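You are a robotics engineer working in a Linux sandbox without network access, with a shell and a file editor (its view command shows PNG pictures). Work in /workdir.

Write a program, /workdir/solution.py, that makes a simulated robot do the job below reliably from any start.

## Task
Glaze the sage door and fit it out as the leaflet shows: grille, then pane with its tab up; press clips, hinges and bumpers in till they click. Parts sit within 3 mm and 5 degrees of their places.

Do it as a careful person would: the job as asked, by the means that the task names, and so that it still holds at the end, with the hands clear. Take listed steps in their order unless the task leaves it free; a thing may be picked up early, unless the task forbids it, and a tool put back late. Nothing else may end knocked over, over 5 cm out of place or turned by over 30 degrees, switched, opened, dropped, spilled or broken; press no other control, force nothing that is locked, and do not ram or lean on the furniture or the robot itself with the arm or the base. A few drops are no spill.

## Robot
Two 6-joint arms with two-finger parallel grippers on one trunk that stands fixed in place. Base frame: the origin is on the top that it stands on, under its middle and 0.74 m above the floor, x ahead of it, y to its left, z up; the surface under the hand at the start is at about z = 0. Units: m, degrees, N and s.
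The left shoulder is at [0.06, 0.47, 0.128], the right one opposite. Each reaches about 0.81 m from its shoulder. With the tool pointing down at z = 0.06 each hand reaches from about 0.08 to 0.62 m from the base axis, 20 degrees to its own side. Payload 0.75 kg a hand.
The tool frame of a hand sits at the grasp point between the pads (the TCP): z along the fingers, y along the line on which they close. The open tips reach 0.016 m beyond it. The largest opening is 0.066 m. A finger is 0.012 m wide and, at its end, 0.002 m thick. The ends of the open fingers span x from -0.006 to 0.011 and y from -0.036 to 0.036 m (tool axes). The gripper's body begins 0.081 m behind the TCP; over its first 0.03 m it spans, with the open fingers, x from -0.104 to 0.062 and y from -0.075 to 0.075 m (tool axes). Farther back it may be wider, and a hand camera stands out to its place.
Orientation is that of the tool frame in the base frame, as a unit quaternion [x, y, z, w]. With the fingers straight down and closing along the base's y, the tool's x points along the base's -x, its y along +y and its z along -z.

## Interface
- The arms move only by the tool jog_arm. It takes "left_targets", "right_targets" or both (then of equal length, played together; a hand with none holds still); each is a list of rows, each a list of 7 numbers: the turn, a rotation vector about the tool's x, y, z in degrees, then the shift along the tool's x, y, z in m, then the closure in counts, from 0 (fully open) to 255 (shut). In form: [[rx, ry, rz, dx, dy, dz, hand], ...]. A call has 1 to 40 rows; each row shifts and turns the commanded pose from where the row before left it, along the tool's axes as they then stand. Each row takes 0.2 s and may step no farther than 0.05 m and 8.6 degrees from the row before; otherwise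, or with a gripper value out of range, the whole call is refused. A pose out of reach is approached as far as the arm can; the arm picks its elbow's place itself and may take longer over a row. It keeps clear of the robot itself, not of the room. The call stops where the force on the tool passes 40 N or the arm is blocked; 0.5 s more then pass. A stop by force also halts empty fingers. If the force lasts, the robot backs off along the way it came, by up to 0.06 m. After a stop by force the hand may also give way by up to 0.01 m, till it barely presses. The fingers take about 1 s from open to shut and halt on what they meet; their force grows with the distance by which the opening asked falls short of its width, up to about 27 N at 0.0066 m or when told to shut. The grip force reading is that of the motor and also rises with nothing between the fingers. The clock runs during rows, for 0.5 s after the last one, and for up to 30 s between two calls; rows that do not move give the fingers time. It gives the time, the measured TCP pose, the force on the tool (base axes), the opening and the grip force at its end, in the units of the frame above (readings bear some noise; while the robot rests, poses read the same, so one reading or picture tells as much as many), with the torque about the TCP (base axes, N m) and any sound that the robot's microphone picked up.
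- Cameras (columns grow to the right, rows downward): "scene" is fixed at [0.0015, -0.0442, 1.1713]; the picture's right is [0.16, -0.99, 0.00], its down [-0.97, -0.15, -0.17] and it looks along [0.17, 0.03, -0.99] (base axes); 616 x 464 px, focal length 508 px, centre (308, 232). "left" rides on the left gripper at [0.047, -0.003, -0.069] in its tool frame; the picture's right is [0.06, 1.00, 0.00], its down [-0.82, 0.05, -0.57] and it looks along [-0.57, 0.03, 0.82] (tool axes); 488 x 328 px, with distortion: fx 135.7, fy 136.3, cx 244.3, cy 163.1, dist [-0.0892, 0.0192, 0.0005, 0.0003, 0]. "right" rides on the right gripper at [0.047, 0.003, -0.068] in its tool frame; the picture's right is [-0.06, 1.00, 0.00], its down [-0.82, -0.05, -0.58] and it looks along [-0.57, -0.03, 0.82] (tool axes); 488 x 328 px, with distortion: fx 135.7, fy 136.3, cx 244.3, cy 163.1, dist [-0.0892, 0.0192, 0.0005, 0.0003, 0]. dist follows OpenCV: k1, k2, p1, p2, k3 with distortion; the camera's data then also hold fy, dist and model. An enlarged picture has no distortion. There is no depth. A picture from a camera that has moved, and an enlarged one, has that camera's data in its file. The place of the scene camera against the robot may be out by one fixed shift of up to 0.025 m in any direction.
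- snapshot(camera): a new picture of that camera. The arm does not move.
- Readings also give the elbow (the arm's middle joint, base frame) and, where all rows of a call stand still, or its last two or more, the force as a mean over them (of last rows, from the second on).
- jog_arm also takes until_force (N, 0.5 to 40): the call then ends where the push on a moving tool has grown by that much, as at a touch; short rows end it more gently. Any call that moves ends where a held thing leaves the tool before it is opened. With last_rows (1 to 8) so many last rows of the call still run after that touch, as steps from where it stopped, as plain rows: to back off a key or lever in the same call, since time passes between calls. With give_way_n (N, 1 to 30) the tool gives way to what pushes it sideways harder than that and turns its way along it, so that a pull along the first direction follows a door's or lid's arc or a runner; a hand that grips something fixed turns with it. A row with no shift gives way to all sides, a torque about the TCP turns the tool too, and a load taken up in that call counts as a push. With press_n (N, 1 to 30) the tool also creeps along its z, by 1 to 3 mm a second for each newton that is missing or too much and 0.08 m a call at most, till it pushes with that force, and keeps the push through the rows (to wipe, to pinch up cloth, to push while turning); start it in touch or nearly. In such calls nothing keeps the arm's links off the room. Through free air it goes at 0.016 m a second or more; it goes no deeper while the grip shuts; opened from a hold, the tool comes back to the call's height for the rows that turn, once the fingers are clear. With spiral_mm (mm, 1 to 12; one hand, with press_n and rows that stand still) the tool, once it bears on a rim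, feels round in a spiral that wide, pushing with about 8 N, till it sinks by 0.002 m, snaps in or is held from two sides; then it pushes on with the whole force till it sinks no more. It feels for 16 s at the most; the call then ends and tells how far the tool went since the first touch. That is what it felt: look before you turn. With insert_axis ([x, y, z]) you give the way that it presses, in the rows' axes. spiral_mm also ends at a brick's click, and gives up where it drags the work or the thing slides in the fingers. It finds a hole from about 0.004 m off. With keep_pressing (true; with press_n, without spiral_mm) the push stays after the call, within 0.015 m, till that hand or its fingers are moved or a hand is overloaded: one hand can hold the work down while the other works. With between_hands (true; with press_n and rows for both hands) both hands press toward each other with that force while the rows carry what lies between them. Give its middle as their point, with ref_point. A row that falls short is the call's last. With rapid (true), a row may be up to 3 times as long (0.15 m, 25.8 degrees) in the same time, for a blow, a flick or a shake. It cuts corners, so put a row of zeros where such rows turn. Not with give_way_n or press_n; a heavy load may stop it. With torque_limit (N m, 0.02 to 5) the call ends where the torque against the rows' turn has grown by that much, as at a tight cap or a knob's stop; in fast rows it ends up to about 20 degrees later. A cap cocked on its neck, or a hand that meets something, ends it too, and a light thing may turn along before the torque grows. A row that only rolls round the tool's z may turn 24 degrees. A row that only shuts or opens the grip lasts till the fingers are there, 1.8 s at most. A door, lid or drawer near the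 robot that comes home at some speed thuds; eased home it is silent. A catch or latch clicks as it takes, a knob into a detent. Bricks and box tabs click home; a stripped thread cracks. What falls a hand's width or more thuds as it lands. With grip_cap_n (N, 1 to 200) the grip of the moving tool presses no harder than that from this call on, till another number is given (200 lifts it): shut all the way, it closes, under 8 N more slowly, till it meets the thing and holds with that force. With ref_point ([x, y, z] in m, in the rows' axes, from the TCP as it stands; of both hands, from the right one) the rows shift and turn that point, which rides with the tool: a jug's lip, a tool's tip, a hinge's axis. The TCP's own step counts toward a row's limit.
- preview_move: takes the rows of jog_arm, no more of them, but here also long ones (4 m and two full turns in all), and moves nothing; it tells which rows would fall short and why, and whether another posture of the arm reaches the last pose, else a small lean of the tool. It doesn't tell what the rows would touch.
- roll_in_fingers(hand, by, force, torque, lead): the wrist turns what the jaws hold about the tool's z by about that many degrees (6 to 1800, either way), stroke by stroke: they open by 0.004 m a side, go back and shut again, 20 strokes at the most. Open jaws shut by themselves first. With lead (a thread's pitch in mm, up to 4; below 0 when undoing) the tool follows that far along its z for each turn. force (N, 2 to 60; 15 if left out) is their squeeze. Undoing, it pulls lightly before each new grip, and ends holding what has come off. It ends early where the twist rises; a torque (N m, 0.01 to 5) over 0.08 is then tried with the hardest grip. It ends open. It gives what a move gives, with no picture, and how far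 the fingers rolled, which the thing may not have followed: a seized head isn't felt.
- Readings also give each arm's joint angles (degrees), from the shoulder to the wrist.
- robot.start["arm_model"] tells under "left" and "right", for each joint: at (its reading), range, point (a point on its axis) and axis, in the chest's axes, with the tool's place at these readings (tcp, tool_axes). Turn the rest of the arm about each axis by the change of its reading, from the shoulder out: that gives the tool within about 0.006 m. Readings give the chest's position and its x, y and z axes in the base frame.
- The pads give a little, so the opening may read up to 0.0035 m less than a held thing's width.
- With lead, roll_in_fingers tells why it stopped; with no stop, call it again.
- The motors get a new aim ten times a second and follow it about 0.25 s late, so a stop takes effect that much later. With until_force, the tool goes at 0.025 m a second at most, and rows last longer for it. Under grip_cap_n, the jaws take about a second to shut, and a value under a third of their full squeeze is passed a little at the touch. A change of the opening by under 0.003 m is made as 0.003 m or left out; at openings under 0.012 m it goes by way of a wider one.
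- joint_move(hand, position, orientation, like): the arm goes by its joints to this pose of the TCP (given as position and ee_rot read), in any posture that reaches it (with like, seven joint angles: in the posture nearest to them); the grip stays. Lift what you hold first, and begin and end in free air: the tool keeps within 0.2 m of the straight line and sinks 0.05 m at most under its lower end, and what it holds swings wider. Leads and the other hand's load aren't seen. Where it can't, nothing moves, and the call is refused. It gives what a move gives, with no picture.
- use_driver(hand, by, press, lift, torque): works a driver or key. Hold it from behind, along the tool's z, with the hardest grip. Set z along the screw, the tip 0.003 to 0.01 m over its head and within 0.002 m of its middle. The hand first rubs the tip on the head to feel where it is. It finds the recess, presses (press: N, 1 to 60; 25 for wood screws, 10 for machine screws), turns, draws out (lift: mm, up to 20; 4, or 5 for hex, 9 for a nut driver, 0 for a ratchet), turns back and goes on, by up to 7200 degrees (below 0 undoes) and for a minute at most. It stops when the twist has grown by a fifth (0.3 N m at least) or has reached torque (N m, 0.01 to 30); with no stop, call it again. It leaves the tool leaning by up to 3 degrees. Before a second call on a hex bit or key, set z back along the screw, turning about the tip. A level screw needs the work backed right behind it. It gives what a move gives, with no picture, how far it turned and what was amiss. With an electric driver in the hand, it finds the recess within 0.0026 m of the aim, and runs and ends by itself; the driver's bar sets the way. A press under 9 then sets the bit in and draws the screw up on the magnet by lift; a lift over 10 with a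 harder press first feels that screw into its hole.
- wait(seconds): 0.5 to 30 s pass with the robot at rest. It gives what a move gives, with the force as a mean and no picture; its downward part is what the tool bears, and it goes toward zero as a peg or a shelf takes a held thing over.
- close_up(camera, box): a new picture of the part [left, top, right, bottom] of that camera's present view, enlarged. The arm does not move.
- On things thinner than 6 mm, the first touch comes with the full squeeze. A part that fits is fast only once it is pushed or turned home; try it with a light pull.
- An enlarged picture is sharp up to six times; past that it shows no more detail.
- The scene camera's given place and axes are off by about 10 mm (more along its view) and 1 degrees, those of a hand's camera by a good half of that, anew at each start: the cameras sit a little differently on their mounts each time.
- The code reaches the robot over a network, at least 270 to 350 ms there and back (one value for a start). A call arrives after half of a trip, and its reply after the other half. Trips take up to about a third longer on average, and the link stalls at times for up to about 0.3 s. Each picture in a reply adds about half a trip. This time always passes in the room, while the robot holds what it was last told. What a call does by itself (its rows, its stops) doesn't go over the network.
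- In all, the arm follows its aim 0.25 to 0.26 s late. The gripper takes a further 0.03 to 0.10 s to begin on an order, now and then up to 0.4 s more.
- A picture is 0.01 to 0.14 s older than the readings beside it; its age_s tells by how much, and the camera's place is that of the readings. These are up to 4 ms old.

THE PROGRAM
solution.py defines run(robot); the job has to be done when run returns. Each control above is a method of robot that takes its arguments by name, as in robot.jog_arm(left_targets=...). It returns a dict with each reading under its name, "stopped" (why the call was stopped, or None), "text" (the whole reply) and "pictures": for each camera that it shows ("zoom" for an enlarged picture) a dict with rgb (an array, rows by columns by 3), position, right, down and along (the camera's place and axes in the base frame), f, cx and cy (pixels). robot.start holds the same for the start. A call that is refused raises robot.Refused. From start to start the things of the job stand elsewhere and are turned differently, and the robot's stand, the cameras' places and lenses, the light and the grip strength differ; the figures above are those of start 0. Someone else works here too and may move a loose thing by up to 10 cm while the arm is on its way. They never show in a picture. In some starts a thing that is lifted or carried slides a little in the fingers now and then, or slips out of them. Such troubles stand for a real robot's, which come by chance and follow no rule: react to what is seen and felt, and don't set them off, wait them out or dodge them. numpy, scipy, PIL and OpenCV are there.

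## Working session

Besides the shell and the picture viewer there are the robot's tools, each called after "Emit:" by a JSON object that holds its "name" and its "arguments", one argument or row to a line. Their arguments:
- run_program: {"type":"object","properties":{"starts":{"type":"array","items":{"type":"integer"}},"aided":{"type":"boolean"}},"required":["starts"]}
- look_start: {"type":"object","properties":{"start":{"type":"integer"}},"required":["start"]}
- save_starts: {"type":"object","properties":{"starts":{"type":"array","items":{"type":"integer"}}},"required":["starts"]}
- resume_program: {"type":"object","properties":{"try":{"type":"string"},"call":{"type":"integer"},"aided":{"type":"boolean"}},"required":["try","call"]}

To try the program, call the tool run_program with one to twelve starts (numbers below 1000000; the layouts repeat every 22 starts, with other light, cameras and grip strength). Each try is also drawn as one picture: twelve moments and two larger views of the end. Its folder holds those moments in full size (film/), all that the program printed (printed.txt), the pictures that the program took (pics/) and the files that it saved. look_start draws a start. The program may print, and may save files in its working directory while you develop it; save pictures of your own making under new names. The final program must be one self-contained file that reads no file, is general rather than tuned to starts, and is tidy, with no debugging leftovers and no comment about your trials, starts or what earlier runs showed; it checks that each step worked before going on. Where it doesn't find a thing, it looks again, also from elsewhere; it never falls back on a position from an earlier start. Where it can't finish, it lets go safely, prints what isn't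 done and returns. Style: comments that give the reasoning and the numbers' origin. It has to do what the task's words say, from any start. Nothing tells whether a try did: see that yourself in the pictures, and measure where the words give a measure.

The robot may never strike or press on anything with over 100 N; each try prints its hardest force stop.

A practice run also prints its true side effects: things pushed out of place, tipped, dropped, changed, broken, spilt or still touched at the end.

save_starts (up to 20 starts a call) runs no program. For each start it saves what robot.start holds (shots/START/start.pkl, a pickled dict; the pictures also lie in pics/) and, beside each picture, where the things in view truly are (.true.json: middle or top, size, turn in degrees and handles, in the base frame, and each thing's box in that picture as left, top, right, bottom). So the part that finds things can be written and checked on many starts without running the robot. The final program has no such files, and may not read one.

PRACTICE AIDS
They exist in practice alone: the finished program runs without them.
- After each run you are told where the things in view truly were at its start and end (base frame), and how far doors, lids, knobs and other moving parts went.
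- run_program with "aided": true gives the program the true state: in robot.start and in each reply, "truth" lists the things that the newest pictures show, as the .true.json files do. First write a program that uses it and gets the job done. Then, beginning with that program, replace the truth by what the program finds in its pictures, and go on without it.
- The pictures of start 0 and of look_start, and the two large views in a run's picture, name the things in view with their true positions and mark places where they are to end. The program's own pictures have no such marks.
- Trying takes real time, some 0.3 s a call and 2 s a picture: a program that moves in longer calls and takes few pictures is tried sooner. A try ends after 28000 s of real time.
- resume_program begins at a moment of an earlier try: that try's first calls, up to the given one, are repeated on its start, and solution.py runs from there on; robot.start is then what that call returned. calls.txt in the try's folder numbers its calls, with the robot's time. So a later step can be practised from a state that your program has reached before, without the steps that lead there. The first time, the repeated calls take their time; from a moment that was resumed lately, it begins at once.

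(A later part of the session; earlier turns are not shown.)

```bash
cd /workdir && cat src/d_room.py src/e_arm.py
```

```text
# ---------------------------------------------------------------- keeping clear

TIP = np.array([0.0035, 0.0, 0.0158])   # the middle of the fingertips in the tool frame
# The hand's shape, measured in pictures of one hand by the other's camera.
# Cuts through a finger: z, then the range of x, then the range of y from the gripping face.
FINGER_CUTS = np.array([(0.0158, -0.0015, 0.0085, 0.0, 0.002), (-0.0242, -0.0156, 0.0163, 0.004, 0.020),
                        (-0.0550, -0.0270, 0.0300, 0.006, 0.029), (-0.0810, -0.0200, 0.0220, 0.008, 0.030)])
# Lines across the body: x, z and half their length along y. Rail, camera, and the block opposite.
BODY = np.array([(x, y, z) for x, z, half in
                 ((-36, -81, 75), (30, -81, 75), (-36, -105, 75), (30, -105, 75), (54, -72, 8), (62, -86, 8),
                  (-60, -100, 23), (-90, -87, 23), (-103, -93, 23), (-111, -118, 23), (-72, -138, 23))
                 for y in np.linspace(-half, half, 2 + half // 12)]) / 1000


@functools.lru_cache
def finger_shape(width):
    """Points on the outside of both fingers, in the tool frame, closest together near the tips."""
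    behind = TIP[2] - np.r_[0:30:2.5, 30:60:5, 60, 75, 90] / 1000
    cuts = np.array([np.interp(-behind, -FINGER_CUTS[:, 0], column) for column in FINGER_CUTS.T]).T
    return np.array([(x, side * (width / 2 + y), z) for z, x0, x1, *ys in cuts
                     for x in (x0, (x0 + x1) / 2, x1) for y in ys for side in (-1, 1)])


class Room:
    """What stands about, as boxes under names: a pose and three half sizes each."""

    def __init__(self):
        self.boxes, self.left = {}, 0.0
        self.fence_walls(0.62)
        self.put("table", np.eye(4), [((-2, 2), (-2, 2), (-1, 0))])
        self.put("pole", np.eye(4), [((-0.07, 0.03), (-0.035, 0.035), (0, 1)), ((-0.05, 0.05), (-0.05, 0.05), (0, 0.03))])
        # Each arm stands on a plate with cut corners and a narrower block: half sizes and heights.
        steps = [(0.104, 0.052, 0.025), (0.052, 0.104, 0.025), (0.08, 0.08, 0.025),
                 (0.085, 0.045, 0.09), (0.045, 0.085, 0.09), (0.066, 0.066, 0.09)]
        self.put("arms' feet", shift(0.06, 0, 0), [((-0.2, a), (y - b, y + b), (0, top))
                                                   for a, b, top in steps for y in (-0.47, 0.47)])

    def put(self, name, T, boxes):
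        """Each box is three ranges along the axes of pose T."""
        self.boxes[name] = [(inv(T @ shift(np.mean(ranges, 1))), np.ptp(ranges, axis=1) / 2) for ranges in boxes]

    def fence_walls(self, left):
        """Walls stand beyond the table's far and left edges. The left one may turn out to be farther off."""
        self.left = max(self.left, left)
        self.put("walls", np.eye(4), [((0.74, 2), (-2, 2), (0, 2)), ((-2, 2), (self.left, 2), (0, 2))])

    def gap(self, points, skip=(), only=None):
        """The least distance from the points to any box; below 0 inside one."""
        points = np.atleast_2d(points)
        middle = (points.min(0) + points.max(0)) / 2
        names = self.boxes if only is None else only
        boxes = [box for name in names if name not in skip for box in self.boxes.get(name, [])]
        if not boxes:
            return np.inf
        into, half = (np.array(column) for column in zip(*boxes))
        near = np.linalg.norm(np.maximum(abs(into[:, :3, :3] @ middle + into[:, :3, 3]) - half, 0), axis=1)
        near = near < near.min() + norm(np.ptp(points, axis=0)) + 1e-6
        out = abs(points @ into[near, :3, :3].transpose(0, 2, 1) + into[near, None, :3, 3]) - half[near, None]
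        return float((np.sqrt((np.maximum(out, 0) ** 2).sum(2)) + np.minimum(out.max(2), 0)).min())


# ---------------------------------------------------------------- the arms

JOINTS = [0, 1, 3, 4, 5, 6]             # the third of the seven reported joints is a dummy
FRICTION = np.radians([0.12, 0.54, 0.45, 0.17, 0.20, 0.17])     # how far each joint trails its command
STIFFNESS = np.array([50, 300, 260, 12, 42, 12])                 # N m a radian, from pushes on the door
# The robot keeps clear of its own body: preview_move refuses a waist outside these angles
# (above 0 is toward the other arm) and an elbow folded further than this.
WAIST, ELBOW = np.radians([-64, 76.5]), np.radians(149)
OPEN = 0.066
OVER_LOOSE = 0.06                       # nothing that lies about is higher than the pane's tab, 51 mm
# The cameras' stated mounts, averaged over many pictures.
MOUNTS = {"left": pose(rot(np.radians([-28.10, -26.49, 83.61])), (0.04703, -0.00283, -0.06853)),
          "right": pose(rot(np.radians([-26.88, -28.57, 90.19])), (0.04703, 0.00283, -0.06853))}
# One finger's outline as its camera sees it, with y counted from the gripping face.
FINGER = np.array([(0.0163, 0.0197, -0.0242), (0.0085, 0.0015, 0.0158), (0.0085, 0, 0.0158),
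                   (-0.0015, 0, 0.0158), (-0.0156, 0.0040, -0.0242)])
# What makes an arm's readings wrong, with standard deviations: six joint zeros, four joints'
# sag per N m, the shift and the lean of its foot, and the shift and the turn of its camera.
ERRORS = np.r_[np.radians([1, 1, 1, 2.5, 2.5, 2.5]), np.radians([0.1, 0.15, 0.4, 0.4]),
               0.006, 0.006, 0.002, np.radians([0.4, 0.4]), spread(7, 0.6)]


def hand_pose(tip, yaw, tilt=0.0):
    """The tool with its fingertips at tip. At yaw 0 the camera is on the robot's side of the
    fingers; a tilt above 0 lowers the camera and points the fingers away from it."""
    return shift(tip) @ turn(Z, yaw) @ pose(DOWN) @ turn(Y, -tilt) @ shift(-TIP)


def finger_outline(width, side):
    return (FINGER + [0, width / 2, 0]) * [1, side, 1]


class Arm:
    """One arm: its kinematics, the model of its errors, its moves and its camera.

    "Read" poses are those that the robot reports and obeys; all others are true poses."""

    def __init__(self, robot, side, room):
        self.robot, self.side, self.room = robot, side, room
        model, chest = robot.start["arm_model"][side], np.array(robot.start["chest position"])
        self.zero = np.radians(model["at"])[JOINTS]
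        self.limits = np.radians(model["range"])[JOINTS]
        self.limits[0], self.limits[2, 1] = WAIST, ELBOW
        self.axes = np.array([unit(model["axis"][k]) for k in JOINTS])
        self.points = np.array(model["point"])[JOINTS] + chest
        self.home = pose(rot(rotvec(np.array(model["tool_axes"]).T)), model["tcp"] + chest)
        self.shoulder = self.points[1]
        self.errors = np.zeros(len(ERRORS))
        self.pairs = []                 # the tool's pose as a picture implies it, with its place as read
        self.bias = np.zeros(6)         # by how much these differ, in base axes and in tool axes
        self.balances = [np.ones(3)]    # white balances found on the door
        self.closure = 0
        self.heard = ""
        self.load = np.zeros((0, 3))    # points on what the hand holds, in the tool frame
        self.note(robot.start)
        self.command = self.read        # the pose that the motors have been told, as far as known
        self.doubt = 1.0                # its variance, as a share of one move's scatter

    # Kinematics.

    def chain(self, q):
        """The tool's pose, and each joint's axis and place, at joint angles q."""
        R, p, axes, points = np.eye(3), np.zeros(3), [], []
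        for axis, point, angle in zip(self.axes, self.points, q - self.zero):
            axes.append(R @ axis)
            points.append(R @ point + p)
            R = R @ rot(axis * angle)
            p = points[-1] - R @ point
        return pose(R, p) @ self.home, np.array(axes), np.array(points)

    def joints_for(self, T):
        """Joint angles for a read pose, elbow up and wrist bent down; None if it is too far."""
        a, G = self.axes, T @ inv(self.home)
        upper, fore = self.points[2] - self.shoulder, self.points[4] - self.points[2]
        wrist = apply(G, self.points[4]) - self.shoulder
        cosine = (wrist @ wrist - upper @ upper - fore @ fore) / (2 * norm(upper) * norm(fore))
        if cosine > 0.999:
            return None
        waist = angle_about(a[0], upper + fore, wrist)
        elbow = np.arccos(max(cosine, -1)) - angle_about(a[2], upper, fore)
        lift = angle_about(a[1], upper + rot(a[2] * elbow) @ fore, rot(-a[0] * waist) @ wrist)
        rest = (rot(a[0] * waist) @ rot(a[1] * lift) @ rot(a[2] * elbow)).T @ G[:3, :3]
        pitch = np.arccos(np.clip(a[3] @ rest @ a[5], -1, 1)) - angle_about(a[4], a[3], a[5])
        roll = angle_about(a[3], rot(a[4] * pitch) @ a[5], rest @ a[5])
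        spin = angle_about(a[5], a[4], (rot(a[3] * roll) @ rot(a[4] * pitch)).T @ rest @ a[4])
        return wrapped(self.zero + [waist, lift, elbow, roll, pitch, spin])

    def margin(self, q):
        """Degrees left to the nearest joint limit, or to a nearly stretched elbow or straight wrist."""
        if q is None:
            return -99.0
        left = np.degrees(np.minimum(q - self.limits[:, 0], self.limits[:, 1] - q))
        return float(min(left.min(), np.degrees(q[2]) - 14, np.degrees(q[4]) - 12))

    # From readings to the truth and back.

    def deviation(self, q):
        """The motion from the read to the true tool at q, and what each error adds to it, as
        a shift of the origin and a turn."""
        tool, axes, points = self.chain(q)
        # Rough masses (kg) of upper arm, forearm and hand, for the torque that bends each joint.
        loads = [(1, (points[1] + points[2]) / 2, 0.8), (3, (points[2] + points[4]) / 2, 0.75),
                 (4, (points[4] + tool[:3, 3]) / 2, 0.75)]
        torque = np.array([sum(-9.8 * mass * axes[k] @ cross(centre - points[k], Z)
                               for last, centre, mass in loads if last >= k) for k in range(1, 5)])
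        e = self.errors
        foot = shift(self.shoulder + e[10:13]) @ pose(rot([e[13], e[14], 0])) @ shift(-self.shoulder)
        bent, axes, points = self.chain(q + e[:6] + np.r_[0, e[6:10] * torque, 0])
        joints = np.c_[np.cross(points, axes), axes].T
        leans = np.array([np.r_[cross(self.shoulder, axis), axis] for axis in (X, Y)]).T
        return foot @ bent @ inv(tool), np.c_[joints, joints[:, 1:5] * torque, np.eye(6)[:, :3], leans]

    def mount(self):
        stated = MOUNTS[self.side]
        return pose(rot(self.errors[18:]) @ stated[:3, :3], stated[:3, 3] + self.errors[15:18])

    @property
    def pose(self):
        return self.deviation(self.q)[0] @ self.read

    def aim(self, T):
        """The joint readings at which the tool is truly at T; None if it is too far."""
        q = self.joints_for(T)
        for _ in range(2):
            if q is not None:
                q = self.joints_for(inv(self.deviation(q)[0]) @ T)
        return q

    # Moves.

    def note(self, reply):
        def reading(name):
            return np.array(reply[f"{self.side}_{name}"], float)
        self.read = pose(quaternion_matrix(reading("ee_rot")), reading("position"))
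        self.q = np.radians(reading("joint angles"))[JOINTS]
        self.width, self.fresh = float(reading("width")), True
        self.force = reading("mean force" if f"{self.side}_mean force" in reply else "ft_force")

    def here(self):
        """The joint angles worked out from the read pose, which is finer than their own readings."""
        q = self.joints_for(self.read)
        return self.q if q is None or abs(q - self.q).max() > 0.05 else q

    def jog(self, poses, **options):
        """Commands these read poses, one a row as far as its limits allow. Returns why it stopped, or None."""
        way = [self.command]
        for T in poses:
            x = step_between(way[-1], T)
            count = int(max(norm(x[:3]) / 0.049, np.degrees(norm(x[3:])) / 8.5)) + 1
            way += [stepped(way[-1], x * (k + 1) / count) for k in range(count)]
        rows = [[*np.degrees(x[3:]).round(5).tolist(), *x[:3].round(7).tolist(), self.closure]
                for x in map(step_between, way, way[1:])]
        for first in range(0, len(rows), 40):
            reply = self.robot.jog_arm(**{f"{self.side}_targets": rows[first:first + 40]}, **options)
            self.note(reply)
            self.heard += reply.get("heard", "")
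            self.command, stopped = way[min(first + 40, len(rows))], reply["stopped"]
            if "out of reach" in reply["text"] and norm(self.command[:3, 3] - self.read[:3, 3]) > 0.015:
                stopped = "it fell short"
            if stopped:                 # a stop puts the command back on the tool
                self.command, self.doubt = self.read, 9.0
                if "left the tool" in stopped:
                    self.load = self.load[:0]
                return stopped.split(";")[0].split(": ")[-1]
        return None

    def unbend(self, position):
        """Goes by the joints to this place, fingers down. From a nearly straight arm, rows may
        bend the elbow the wrong way."""
        self.note(self.robot.joint_move(hand=self.side, position=list(position), orientation=[0, 1, 0, 0]))
        self.command, self.doubt = self.read, 9.0

    def follow(self, path, touching=False, **options):
        """Goes through the joint angles in path.

        Each joint is led by its friction while it moves, and then relaxed so that it doesn't
        creep on. Unless the tool may be touching something, what it misses by corrects the
        estimate of the command."""
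        if any(q is None for q in path):
            raise OutOfReach(f"the {self.side} arm is too short for that")
        steps = np.diff([self.here()] + path, axis=0)
        led = [self.chain(q + FRICTION * np.clip(step / (0.1 * FRICTION), -1, 1))[0] for q, step in zip(path, steps)]
        goal = self.chain(path[-1])[0]
        stopped = self.jog(led + [led[-1], goal], **options)
        if not stopped and not touching:
            self.doubt += max(0, norm(step_between(goal, self.read) / spread(2.5, 1)) ** 2 - 4)
            gain = self.doubt / (self.doubt + 1)
            self.command, self.doubt = blend(goal, self.read, gain), gain + 0.08
        return stopped

    def line_to(self, T, step=0.02, degrees=5.0, start=None):
        """Joint angles along the straight way to T."""
        first, start = (self.here(), self.pose) if start is None else (self.aim(start), start)
        x = step_between(start, T)
        count = int(max(norm(x[:3]) / step, np.degrees(norm(x[3:])) / degrees)) + 1
        path = [self.aim(blend(start, T, (k + 1) / count)) for k in range(count)]
        if min(map(self.margin, path)) < min(-2, max(-20, self.margin(first) - 1)) or abs(np.diff([first] + path, axis=0)).max() > 1:
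            raise OutOfReach(f"the {self.side} arm can't reach along that line")
        return path

    def move(self, T, step=0.02, degrees=5.0, **options):
        return self.follow(self.line_to(T, step, degrees), **options)

    def swing_path(self, start, goal, step=0.03):
        """Joint angles along the straight way in joint space, starting and ending gently."""
        share = np.linspace(0, 1, 25)
        tools = [self.chain(start + (goal - start) * s)[0] for s in share]
        steps = [step_between(a, b) for a, b in zip(tools, tools[1:])]
        rows = np.r_[0, np.cumsum([max(norm(x[:3]) / step, np.degrees(norm(x[3:])) / 7) + 1e-6 for x in steps])]
        speeds = np.ones(int(rows[-1]) + 2)
        speeds[[0, -1]] = 0.5
        marks = np.cumsum(speeds) / speeds.sum() * rows[-1]
        return [start + (goal - start) * s for s in np.interp(marks, rows, share)]

    def shape(self):
        return np.vstack([finger_shape(self.width)[::5], BODY, self.load])

    def clear_at(self, q):
        """Whether hand and load pass over everything loose, and with the forearm well by all else."""
        tool, _, points = self.chain(q)
        hand = apply(self.deviation(q)[0] @ tool, self.shape())
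        forearm = np.vstack([np.linspace(points[2], points[4], 6), points[5]])
        return hand[:, 2].min() > OVER_LOOSE and self.room.gap(hand) > 0.015 and self.room.gap(forearm) > 0.045

    def raised(self, T, height):
        """T lifted till hand and load are this high, and drawn in where the arm is too short for that."""
        rise = height - apply(T, self.shape())[:, 2].min()
        if rise <= 0:
            return T
        inward = unit((self.shoulder - T[:3, 3]) * [1, 1, 0])
        for back in np.arange(0, 0.2, 0.01):
            above = shift(rise * Z + back * inward) @ T
            if self.margin(self.aim(above)) > -1:
                return above
        raise OutOfReach(f"the {self.side} arm can't rise there")

    def backed(self, T, distance):
        """T drawn back along the fingers, by less where the arm is too short or too folded for that."""
        for share in (1, 0.8, 0.6, 0.4):
            back = T @ shift(0, 0, -distance * share)
            if self.margin(self.aim(back)) > 0:
                break
        return back

    def travel(self, T, step=0.03):
        """Goes to T through free air: up, round by the joints and down, no higher than need be."""
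        start = self.pose
        if self.aim(T) is None:
            raise OutOfReach(f"the {self.side} arm is too short for that")
        hub = self.aim(hand_pose(self.shoulder * [1, 1, 0] + unit([1, -self.shoulder[1], 0]) * 0.3 + 0.2 * Z, 0))
        for height, via in ((0.075, []), (0.11, []), (0.15, []), (0.2, []), (0.15, [hub])):
            up, over = self.raised(start, height), self.raised(T, height)
            rise = [] if up is start else self.line_to(up, 0.02)
            corners = [rise[-1] if rise else self.here(), *via, self.aim(over)]
            swing = [q for a, b in zip(corners, corners[1:]) for q in self.swing_path(a, b, step)]
            if all(self.clear_at(q) for q in swing[:-1]):
                break
        else:
            raise OutOfReach(f"no free way for the {self.side} arm")
        self.doubt += 0.3               # how far the arm sags depends on its posture
        stopped = self.follow(rise + swing + ([] if over is T else self.line_to(T, 0.015, start=over)))
        if stopped:
            raise Trouble(f"the {self.side} arm stopped on its way ({stopped})")

    def lower(self, T, step=0.002):
        """Goes down to T, where it may meet something; returns how far above T it ends.

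        Friction can leave the tool some millimetres high, so the command goes on by up to 3 mm
        at a time, till the tool is there, no longer follows or bears on something. In free air
        the force reads up to 3.5 N."""
        more, last = 0.0, np.inf
        for _ in range(5):
            stopped = self.move(up(-more) @ T, step, touching=True)
            high = apply(self.pose, TIP)[2] - apply(T, TIP)[2]
            say('    lower', self.robot.n, more * 1e3, high * 1e3, self.force)   #dev
            if stopped or high < 0.001 or high > last - 0.0008 or self.force[2] > 4.5:
                break
            more, last = more + np.clip(high, 0.002, 0.003), high
        return high

    def grip(self, width, now=True, **options):
        """Sets the opening, at once or with the next move."""
        self.closure = int(np.clip(round(255 * (1 - width / OPEN)), 0, 255))
        if now:
            self.jog([self.command], **options)

    def push(self, forces, heard):
        """Pushes straight down with the fingertips, with one force after another till this sound
        is heard, and lets off again.

        A command straight below the tips would push sideways too, as the arm is far softer that
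        way. So each joint is wound up by just the torque that it has to give."""
        q = self.here()
        tool, axes, points = self.chain(q)
        per_newton = -np.cross(axes, apply(tool, TIP) - points)[:, 2] / STIFFNESS
        wound, short = 0.0, -4.0

        def wind(to):
            return [self.chain(q + newtons * per_newton)[0] for newtons in np.linspace(wound, to, 6)[1:]]
        for force in forces:
            ramp = wind(force + short)
            if self.jog(ramp + [ramp[-1]] * 3):
                return heard in self.heard
            wound = force + short
            short = float(np.clip(wound - self.force[2], -8, 6))
            say('  push', force, self.robot.n, self.force, apply(self.pose, TIP) * 1e3, self.heard)   #dev
            if heard in self.heard:
                break
        self.jog(wind(0))
        return heard in self.heard

    def feel_round(self):
        """Lets the robot feel for an opening in a spiral, and takes its push off afterwards: a
        stop on force puts the command back on the tool."""
        self.jog([self.command] * 3, press_n=8, spiral_mm=4, insert_axis=(-self.pose[2, :3]).tolist())
        self.jog([up(-0.002 * k) @ self.command for k in (1, 2, 3, 4)], until_force=1.5)

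    # The camera.

    def look(self, at=None, half=0.05, box=(94, 0, 394, 200)):
        """A picture that spans half to either side of the point at, or else this box of pixels."""
        if at is not None:
            q = apply(inv(self.pose @ self.mount()), at)
            flat = q[:2] / max(q[2], 0.01)
            r2 = min(flat @ flat, 3.0)
            # The lens as stated: 135.7 px, barrel distortion, 488 x 328 px; 6 times is the sharp limit.
            centre = flat * (1 - 0.0892 * r2 + 0.0192 * r2 * r2) * 135.7 + (244.3, 163.1)
            size = np.clip(135.7 * half / max(q[2], 0.01), 27.5, 150) * np.array([488 / 328, 1])
            centre = np.clip(centre, size, (488, 328) - size)
            box = [*(centre - size), *(centre + size)]
        picture = self.robot.close_up(camera=self.side, box=[round(b) for b in box])["pictures"]["zoom"]
        axes = np.array([picture["right"], picture["down"], picture["along"]]).T
        implied = pose(rot(rotvec(axes)), picture["position"]) @ inv(MOUNTS[self.side])
        if self.fresh:
            self.learn_bias(implied)
        self.read, self.fresh = self.unbiased(implied), False     # the arm may have crept since its reading
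        view = View(picture, self.pose @ self.mount(), np.median(self.balances, axis=0))
        view.arm, view.q, view.implied, view.width = self, self.q, implied, self.width
        self.hide_fingers(view)
        return view

    def learn_bias(self, implied):
        """Pictures and readings differ by a fixed 2 mm or so, and by 0.3 mm of creep."""
        self.pairs.append((implied, self.read[:3, 3]))
        effects = np.vstack([np.c_[np.eye(3), T[:3, :3]] for T, _ in self.pairs])
        gaps = np.concatenate([T[:3, 3] - place for T, place in self.pairs])
        weights = np.ones(len(gaps))
        for _ in range(3):
            self.bias = np.linalg.solve(effects.T * weights @ effects + 0.02 * np.eye(6), effects.T * weights @ gaps)
            weights = 1 / (1 + ((gaps - effects @ self.bias) / 0.0005) ** 2)

    def unbiased(self, implied):
        return shift(-self.bias[:3]) @ implied @ shift(-self.bias[3:])

    def hide_fingers(self, view):
        """Masks each finger from its tip to the picture's corner."""
        view.hidden[:] = 0
        tool = view.camera @ inv(self.mount())
        for side in (-1, 1):
            uv = view.pixels(finger_outline(view.width, side), tool)
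            ends = [uv[k] + 9 * (uv[k] - uv[near]) for k, near in ((4, 3), (0, 1))]
            corner = np.vstack([uv, ends[0], ends[0] + ends[1] - uv[2], ends[1]]).round().astype(np.int32)
            cv2.fillPoly(view.hidden, [corner], 1)
            cv2.polylines(view.hidden, [corner], True, 1, 7)
```

```bash
cd /workdir && cat src/f_calibration.py src/g_cell.py src/h_parts.py
```

```text
# ---------------------------------------------------------------- calibration

def darkness(view):
    return -60 * np.log(view.rgb.max(2) + 15)


def fit_fingers(view):
    """The tool's pose in a view, from the outline of the two black fingertips."""
    edges = []
    for side in (-1, 1):
        corners = finger_outline(view.width, side)[::side]
        edges += [line(a, b, 0.0008 if norm(a - b) < 0.02 else 0.002) for a, b in zip(corners, corners[1:])]
    edges = np.vstack(edges)
    edges = edges[edges[:, 2] > -0.004]
    tool = view.camera @ inv(view.arm.mount())
    view.hidden[:] = 0
    # The mount may be 15 mm off, so first try a grid of shifts for the best contrast across the outline.
    along = view.pixels(edges[:, :3] + 1e-4 * edges[:, 3:], tool) - view.pixels(edges[:, :3], tool)
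    inward = 7 * along[:, ::-1] * [1, -1] / np.linalg.norm(along, axis=1, keepdims=True)
    shifts = np.mgrid[-8:9, -8:9, -8:9].reshape(3, -1).T * 0.002
    uv = view.pixels(edges[:, :3] + shifts[:, None], tool)
    dark = darkness(view)
    contrast = np.clip(view.sample(dark, uv + inward) - view.sample(dark, uv - inward), -40, 40) * view.shows(uv)
    start = tool @ shift(shifts[contrast.sum(1).argmax()])
    return fit_edges([view], lambda eye: edges, start, spread(10, 1), (10, 6, 4, 2, 1.5), darkness, 3, tool)


class Calibration:
    """Finds both arms' errors and the door's place by least squares over all sightings of the
    door and of the fingers. Near the door that leaves about 0.3 mm and 0.1 degrees."""

    def __init__(self, arms, door):
        self.arms, self.door = arms, door
        self.sightings = []

    def add(self, view, fit, fingers=False):
        # The model is not exact, which limits how much one sighting may count.
        floor = spread(0.05, 0.1) if fingers else spread(0.3, 0.08)
        covariance = np.linalg.inv(fit.information + np.diag(1 / spread(100, 30) ** 2)) * 4 + np.diag(floor ** 2)
        self.sightings.append((view.arm, view.q, view.implied, inv(view.camera) @ fit.T,
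                               np.linalg.inv(covariance), fingers))
        for _ in range(3):
            self.improve()

    def improve(self):
        size = len(ERRORS)
        errors = np.concatenate([arm.errors for arm in self.arms])
        information = np.diag(np.r_[np.tile(1 / ERRORS ** 2, 2), 1, 1, 1])
        pull = np.r_[-errors / np.tile(ERRORS, 2) ** 2, 0, 0, 0]
        for arm, q, implied, seen, weight, fingers in self.sightings:
            deviation, effects = arm.deviation(q)
            tool = deviation @ arm.unbiased(implied)
            camera = tool @ arm.mount()
            thing = camera @ seen
            mount = np.zeros((6, 6))
            mount[:3, :3] = mount[3:, 3:] = tool[:3, :3]
            mount[:3, 3:] = np.cross(camera[:3, 3], tool[:3, :3].T).T
            effects = np.c_[effects * (not fingers), mount]
            effects[:3] += np.cross(effects[3:].T, thing[:3, 3]).T
            J = np.zeros((6, 2 * size + 3))
            first = self.arms.index(arm) * size
            J[:, first:first + size] = effects
            if not fingers:
                J[:, -3:] = -np.eye(6)[:, [0, 1, 5]]
            J = np.kron(np.eye(2), thing[:3, :3].T) @ J
            miss = step_between(thing, tool if fingers else self.door)
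            weight = weight / (1 + miss @ weight @ miss / 25)       # a wrong sighting counts little
            information += J.T @ weight @ J
            pull += J.T @ weight @ miss
        change = np.linalg.solve(information, pull)
        for k, arm in enumerate(self.arms):
            arm.errors = arm.errors + change[k * size:(k + 1) * size]
        self.door = shift(change[-3], change[-2], 0) @ self.door @ pose(rot(Z * change[-1]))


# ---------------------------------------------------------------- setting up

# Looks at the door that show up each joint's error: the spot looked at (x, and y toward the
# arm's own side), the fingertips' distance from it, yaw toward the other arm, and tilt.
DOOR_LOOKS = [(0.00, 0.06, 0.15, 20, 0), (-0.02, 0.08, 0.12, 50, 0), (0.02, 0.10, 0.10, 95, 0),
              (-0.06, 0.11, 0.09, -20, 0), (-0.04, 0.08, 0.09, -75, 0), (-0.03, 0.00, 0.09, 65, 30),
              (0.04, 0.11, 0.09, 40, -20), (-0.07, 0.12, 0.08, 5, 35), (0.06, 0.10, 0.08, 150, 0)]


def viewpoint(at, distance, yaw, tilt=0.0):
    """The tool pose that shows a spot just clear of the fingertips."""
    return hand_pose(at, yaw, tilt) @ shift(-0.02, 0, -distance)


class Cell:
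    """The two arms, calibrated against the door, and the room round them."""

    def __init__(self, robot):
        self.room = Room()
        self.arms = self.left, self.right = [Arm(robot, side, self.room) for side in ("left", "right")]
        self.calibration = Calibration(self.arms, np.eye(4))

    @property
    def door(self):
        return self.calibration.door

    def persist(self, what, step, *arguments, until=None):
        """Repeats a step till it runs without trouble, or till the given test says that it is done."""
        for _ in range(24):
            try:
                if not (until and until()):
                    step(*arguments)
                if not until or until():
                    return
            except Trouble as trouble:
                print(f"Trying again, as {trouble}.")
                say('TROUBLE', self.left.robot.n, trouble)   #dev
        raise DeadEnd(f"{what} fails again and again")

    def park(self, arm, ahead=0.34):
        arm.travel(hand_pose((ahead, arm.shoulder[1], 0.22), 0))

    def parked(self, arm):
        return abs(arm.pose[1, 3] - arm.shoulder[1]) < 0.04 and arm.pose[2, 3] > 0.2

    def use(self, arm):
        """Clears the other arm out of this one's way."""
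        for other in self.arms:
            if other is not arm and not self.parked(other):
                self.park(other)
        return arm

    def look_from(self, arm, at, distance, yaw, tilt=0.0):
        """Goes where the camera sees this spot, as near to this yaw and tilt as the arm safely can.
        Returns whether there is such a place."""
        changes = [(a, b) for a in range(-180, 180, 20) for b in range(-40, 41, 10)]
        for a, b in sorted(changes, key=lambda change: abs(change[0]) / 5 + abs(change[1])):
            T = viewpoint(at, distance, yaw + a, tilt + b)
            q = arm.aim(T)
            sight = at + np.outer(np.arange(0.014, 0.07, 0.004), unit((T @ arm.mount())[:3, 3] - at))
            if arm.margin(q) > 3 and arm.clear_at(q) and self.room.gap(sight, only=["door"]) > 0.003:
                with contextlib.suppress(OutOfReach):
                    self.use(arm).travel(T)
                    return True
        return False

    def measure_fingers(self, arm):
        """Finds how the camera sits to the fingers, from pictures of them at three openings."""
        seen = 0
        for ahead in (0.34, 0.27, 0.41):
            self.park(arm, ahead)
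            for width, box in ((0.034, (199, 110, 289, 170)), (0.012, (203, 112, 285, 167)), (OPEN, (174, 100, 314, 194))):
                arm.grip(width)
                view = arm.look(box=box)
                fit = fit_fingers(view)
                if fit.share > 0.6:
                    self.calibration.add(view, fit, fingers=True)
                    seen += 1
            if seen > 1:
                return
        raise DeadEnd(f"the {arm.side} camera doesn't show its fingers")

    def find_door(self):
        for arm, y, yaw in ((self.left, 0.08, -30), (self.right, -0.08, 30), (self.left, 0.2, -70), (self.right, -0.2, 70)):
            if self.look_from(arm, np.array([0.3, y, DOOR_TOP]), 0.2, yaw):
                view = arm.look(box=(64, 0, 424, 242))
                T, score = search_frame(view, sage(view), door_pattern, shift(0.32, 0, DOOR_TOP), (0.12, 0.25), range(-24, 25, 4))
                if score > 0.35:
                    self.calibration.door = T
                    self.fence_door()
                    # The leaflet stands at least 16 mm behind the jig, somewhere along it.
                    return self.fence_leaflet(T @ shift(JIG_HALF[0] + 0.016, -0.04, -DOOR_TOP), 0.31)
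        raise DeadEnd("the door is not to be seen")

    def fence_door(self):
        (a, b), (c, d), low = DOOR_HALF, JIG_HALF, (-DOOR_TOP, -0.008)
        stops = [((-a - 0.018, -a), (-0.05, 0.05), low), ((a, a + 0.018), (-0.05, 0.05), low),
                 ((-0.05, 0.05), (-b - 0.018, -b), low), ((-0.05, 0.05), (b, b + 0.018), low)]
        self.room.put("jig", self.door, stops + [((-c, c), (-d, d), (-DOOR_TOP, JIG_TOP - DOOR_TOP))])
        self.room.put("door", self.door, FRAME)

    def fence_leaflet(self, foot, half):
        """Its face is 0.32 m high and leans back by 33 degrees."""
        self.room.put("leaflet", foot @ turn(Y, 33), [((0, 0.1), (-half, half), (0, 0.32))])

    def find_leaflet(self):
        """Frees the room on either side of the leaflet, where parts may lie."""
        guess = self.door @ shift(JIG_HALF[0] + 0.055, -0.035, -DOOR_TOP)
        if not self.look_from(self.right, guess[:3, 3] + 0.03 * X, 0.3, 0, 25):
            return
        view = self.right.look(box=(54, 0, 434, 255))
        foot, score = search_frame(view, 100 * greyness(view), leaflet_pattern, guess, (0.048, 0.128), range(-10, 11, 2))
        say('leaflet', score, (foot[:3, 3] + 0.096 * foot[:3, 0]) * 1e3, heading(foot[:3, 0]) - 90); keep(view, 'leaflet', T=foot)   #dev
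        if score > 0.5:
            self.fence_leaflet(foot @ shift(-0.008, 0, 0), 0.225)

    def sight_door(self, view, rough=False):
        """Improves the calibration by this view, if it shows the door well."""
        fit = fit_door(view, self.door, rough)
        good = fit.share > (0.8 if rough else 0.6) and fit.count > 60
        if good:
            view.arm.balances.append(white_balance(view, fit.T))
            self.calibration.add(view, fit)
            self.fence_door()
        return good

    def calibrate(self, arm):
        own = np.sign(arm.shoulder[1])
        seen = 0
        for x, y, distance, yaw, tilt in DOOR_LOOKS * 2:
            if seen < len(DOOR_LOOKS) and self.look_from(arm, apply(self.door, (x, y * own, 0)), distance, -yaw * own, tilt):
                seen += self.sight_door(arm.look(), rough=True)
        if seen < 6:
            raise DeadEnd(f"the {arm.side} camera doesn't make out the door")

    def set_up(self):
        for arm in self.arms:
            if np.degrees(arm.q[2]) < 20:
                arm.unbend((0.34, float(arm.shoulder[1]), 0.23))
            self.persist("measuring the fingers", self.measure_fingers, arm)
        self.persist("finding the door", self.find_door)
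        for arm in self.arms:
            self.persist("calibrating", self.calibrate, arm)
        self.persist("finding the leaflet", self.find_leaflet)


# ---------------------------------------------------------------- the parts and how to hold them

HEAD = np.array([0, 0, 0.0045])         # the middle of a clip's or a bumper's head


class Grip:
    """A way to hold a part: the tool's pose in the part's frame, the width that the fingers close
    on, and the play that they leave on either side when open. A makeshift grip has no set width."""

    def __init__(self, T, width, play, cost=0.0):
        self.pose, self.width, self.opening, self.cost = T, width, width + 2 * play, cost
        self.makeshift = width == 0


def reaching(point, lean, past, yaw=0):
    """Fingers that close along y and lean about it, with their tips this far past a point."""
    return hand_pose(point, yaw, lean) @ shift(0, 0, past)


def round_grips(head, stem):
    """Grips on a head 9 mm high, in every lean, with the fingertips (10 mm wide) kept off
    its far face; and, for a head that is hemmed in, on the stem."""
    grips = []
    for lean in range(-175, 181, 5):
        along, across = np.cos(np.radians(lean)), abs(np.sin(np.radians(lean)))
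        back = max(0, 0.0025 * abs(along) + 0.005 * across - 0.0037)
        grips.append(Grip(reaching(HEAD + np.sign(along) * back * Z, lean, 0.0025), head, 0.006))
        if abs(lean) >= 90 and lean % 15 == 0:
            fingers = apply(reaching((0, 0, 0), lean, 0.002), finger_shape(0))
            back = fingers[abs(fingers[:, 0]) < head / 2 + 0.001, 2].max() + 0.001
            grips.append(Grip(reaching((0, 0, -back), lean, 0.002), stem, 0.005, cost=4))
    return grips


class Kind:
    """A kind of part.

    shape: what is fitted in pictures; body: what takes up room. rests: the pitch and roll at
    which it is laid out; tumbles: those at which it may also lie after a fall. relays: the
    pitches at which it may be put down on its way. symmetry: the turn about z after which it
    looks the same. tint: its colour test, and core the radius of a disc that this fills however
    it lies. level: the usual height of its middle. entry: how far it goes into its seat. good:
    the merit of a fit that proves it is there. lean: the degrees by which a search may miss its
    attitude. handles: points for makeshift grips, each with the play round it."""

    def __init__(self, name, shape, grips, rests, relays, level, entry, good,
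                 tumbles=(), symmetry=360, tint=None, core=0.0, lean=7, body=None, handles=()):
        self.name, self.shape, self.body, self.grips = name, shape, body or shape, grips
        self.rests, self.tumbles, self.relays = rests, list(tumbles), relays
        self.level, self.entry, self.good, self.symmetry = level, entry, good, symmetry
        self.tint, self.core, self.lean, self.handles = tint, core, lean, handles
        self.round = all(solid[2] for solid in shape.solids)
        self.middle = (shape.points.min(0) + shape.points.max(0)) / 2
        self.radius = float(np.linalg.norm(shape.points - self.middle, axis=1).max())
        self.boxes = [np.c_[centre - half, centre + half] for centre, half, *_ in self.body.solids]

    def attitudes(self, pitch, roll=0):
        yaws = range(0, self.symmetry, 10) if not self.round else range(0, 360, 20) if pitch % 180 else [0]
        return [turn(Z, yaw) @ turn(Y, pitch) @ turn(X, roll) for yaw in yaws]

    def at_rest(self, T, like=None):
        """A round part's pitch shows poorly in pictures, so one near a rest is taken to be in it.
        Its spin is free: its y is made level, or near that of another pose."""
        if not self.round:
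            return T
        pitch = degrees_between(T[:3, 2], Z)
        rest = min((rest[0] for rest in self.rests), key=lambda rest: abs(rest - pitch))
        pitch = rest if abs(rest - pitch) < 5.5 else pitch
        R = turn(Z, heading(T[:3, 2]) if pitch % 180 else 0) @ turn(Y, pitch)
        if like is not None:
            R = R @ pose(rot(Z * angle_about(R[:3, 2], R[:3, 1], like[:3, 1])))
        return shift(apply(T, HEAD)) @ R @ shift(-HEAD)

    def lowest(self, T):
        return float(apply(T, self.body.points)[:, 2].min())


# After a slip, grille and pane may lie with one edge propped on the door. A hinge may lean on
# something at any angle, or lie on one wing and its arm, or on its back.
TUMBLED = [(-20, 0), (-42, 0), (38, 0), (55, 0), (0, 180),
           *[(pitch, side * roll) for pitch, roll in ((20, 40), (15, 62), (20, 85), (0, 139)) for side in (-1, 1)]]
PROPPED = [(10, 0), (-10, 0), (0, 12), (0, -12), (20, 0), (-20, 0), (0, 24), (0, -24)]
# The grille is held by its middle bar, the pane by its tab, a hinge by its arm right over the cup.
grille = Kind("grille", GRILLE, [Grip(reaching((0, 0, -0.004), lean, 0.004), 0.014, 0.010) for lean in range(-35, 36, 5)],
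              rests=[(0, 0)], tumbles=PROPPED, relays=[], level=0.025, entry=0.013, good=0.6, symmetry=180, lean=(4, 4, 5))
pane = Kind("pane", TAB, [Grip(reaching((0, 0, 0.013), lean, 0.005), 0.0016, 0.010) for lean in range(-35, 36, 5)],
            rests=[(0, 0)], tumbles=PROPPED, relays=[], level=0.038, entry=0.005, good=0.6, symmetry=180, lean=(4, 4, 7),
            tint=blueness, core=0.017, body=PANE)
clip = Kind("clip", CLIP, round_grips(0.024, 0.0052), rests=[(0, 0), (41, 0), (93, 0), (155, 0), (180, 0)],
            relays=[0, 90], level=0.013, entry=0.0085, good=0.55, symmetry=15, tint=whiteness, core=0.008,
            handles=[((0, 0, 0.003), 0.018)])
bumper = Kind("bumper", BUMPER, round_grips(0.013, 0.0044), rests=[(92, 0), (57, 0), (180, 0), (0, 0)],
              relays=[90], level=0.013, entry=0.007, good=0.45, symmetry=15, tint=blackness, core=0.005,
              handles=[((0, 0, 0.002), 0.013)])
hinge = Kind("hinge", HINGE, [Grip(reaching((0.003, 0, 0.014), lean, 0.004, yaw), 0.0162, 0.008, yaw / 180)
                              for lean in range(-50, 51, 5) for yaw in (0, 180)],
             rests=[(18, 0), (4, 0), (18, 18), (18, -18)], tumbles=TUMBLED, relays=[21], level=0.018, entry=0.0107, good=0.5, tint=steeliness,
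             handles=[((x, 0, 0.014), 0.017) for x in (0.015, 0.033, 0.05)])
# A hinge that has tumbled is taken by the edges of its upper wing, so that the hand can roll it back.
WING_GRIPS = [Grip(reaching((-0.0095, side * 0.027, 0.0006), -side * lean, 0.004, 90) @ turn(Z, spin), 0, 0.016)
              for side in (-1, 1) for lean in range(30, 151, 10) for spin in (0, 180)]
GLAZING, FITTINGS = [grille, pane], [clip, hinge, bumper]


class Part:
    """A part, where it was last seen."""

    def __init__(self, kind, T):
        self.kind, self.T = kind, T
        self.seat, self.clicked = None, False

    @property
    def middle(self):
        return apply(self.T, self.kind.middle)


class Seat:
    """A part's place in the door's frame."""

    def __init__(self, kind, x=0.0, y=0.0, z=0.0, yaw=0):
        self.kind, self.T = kind, shift(x, y, z) @ turn(Z, yaw)
        self.part = None


def seats():
    """In the leaflet's order. The hinges' arms point away from the window."""
    return ([Seat(grille, z=-0.005, yaw=90), Seat(pane, z=-0.001, yaw=90)]
            + [Seat(kind, *hole) for kind, holes in zip(FITTINGS, (CLIP_HOLES, CUP_HOLES, BUMPER_HOLES)) for hole in holes])
```

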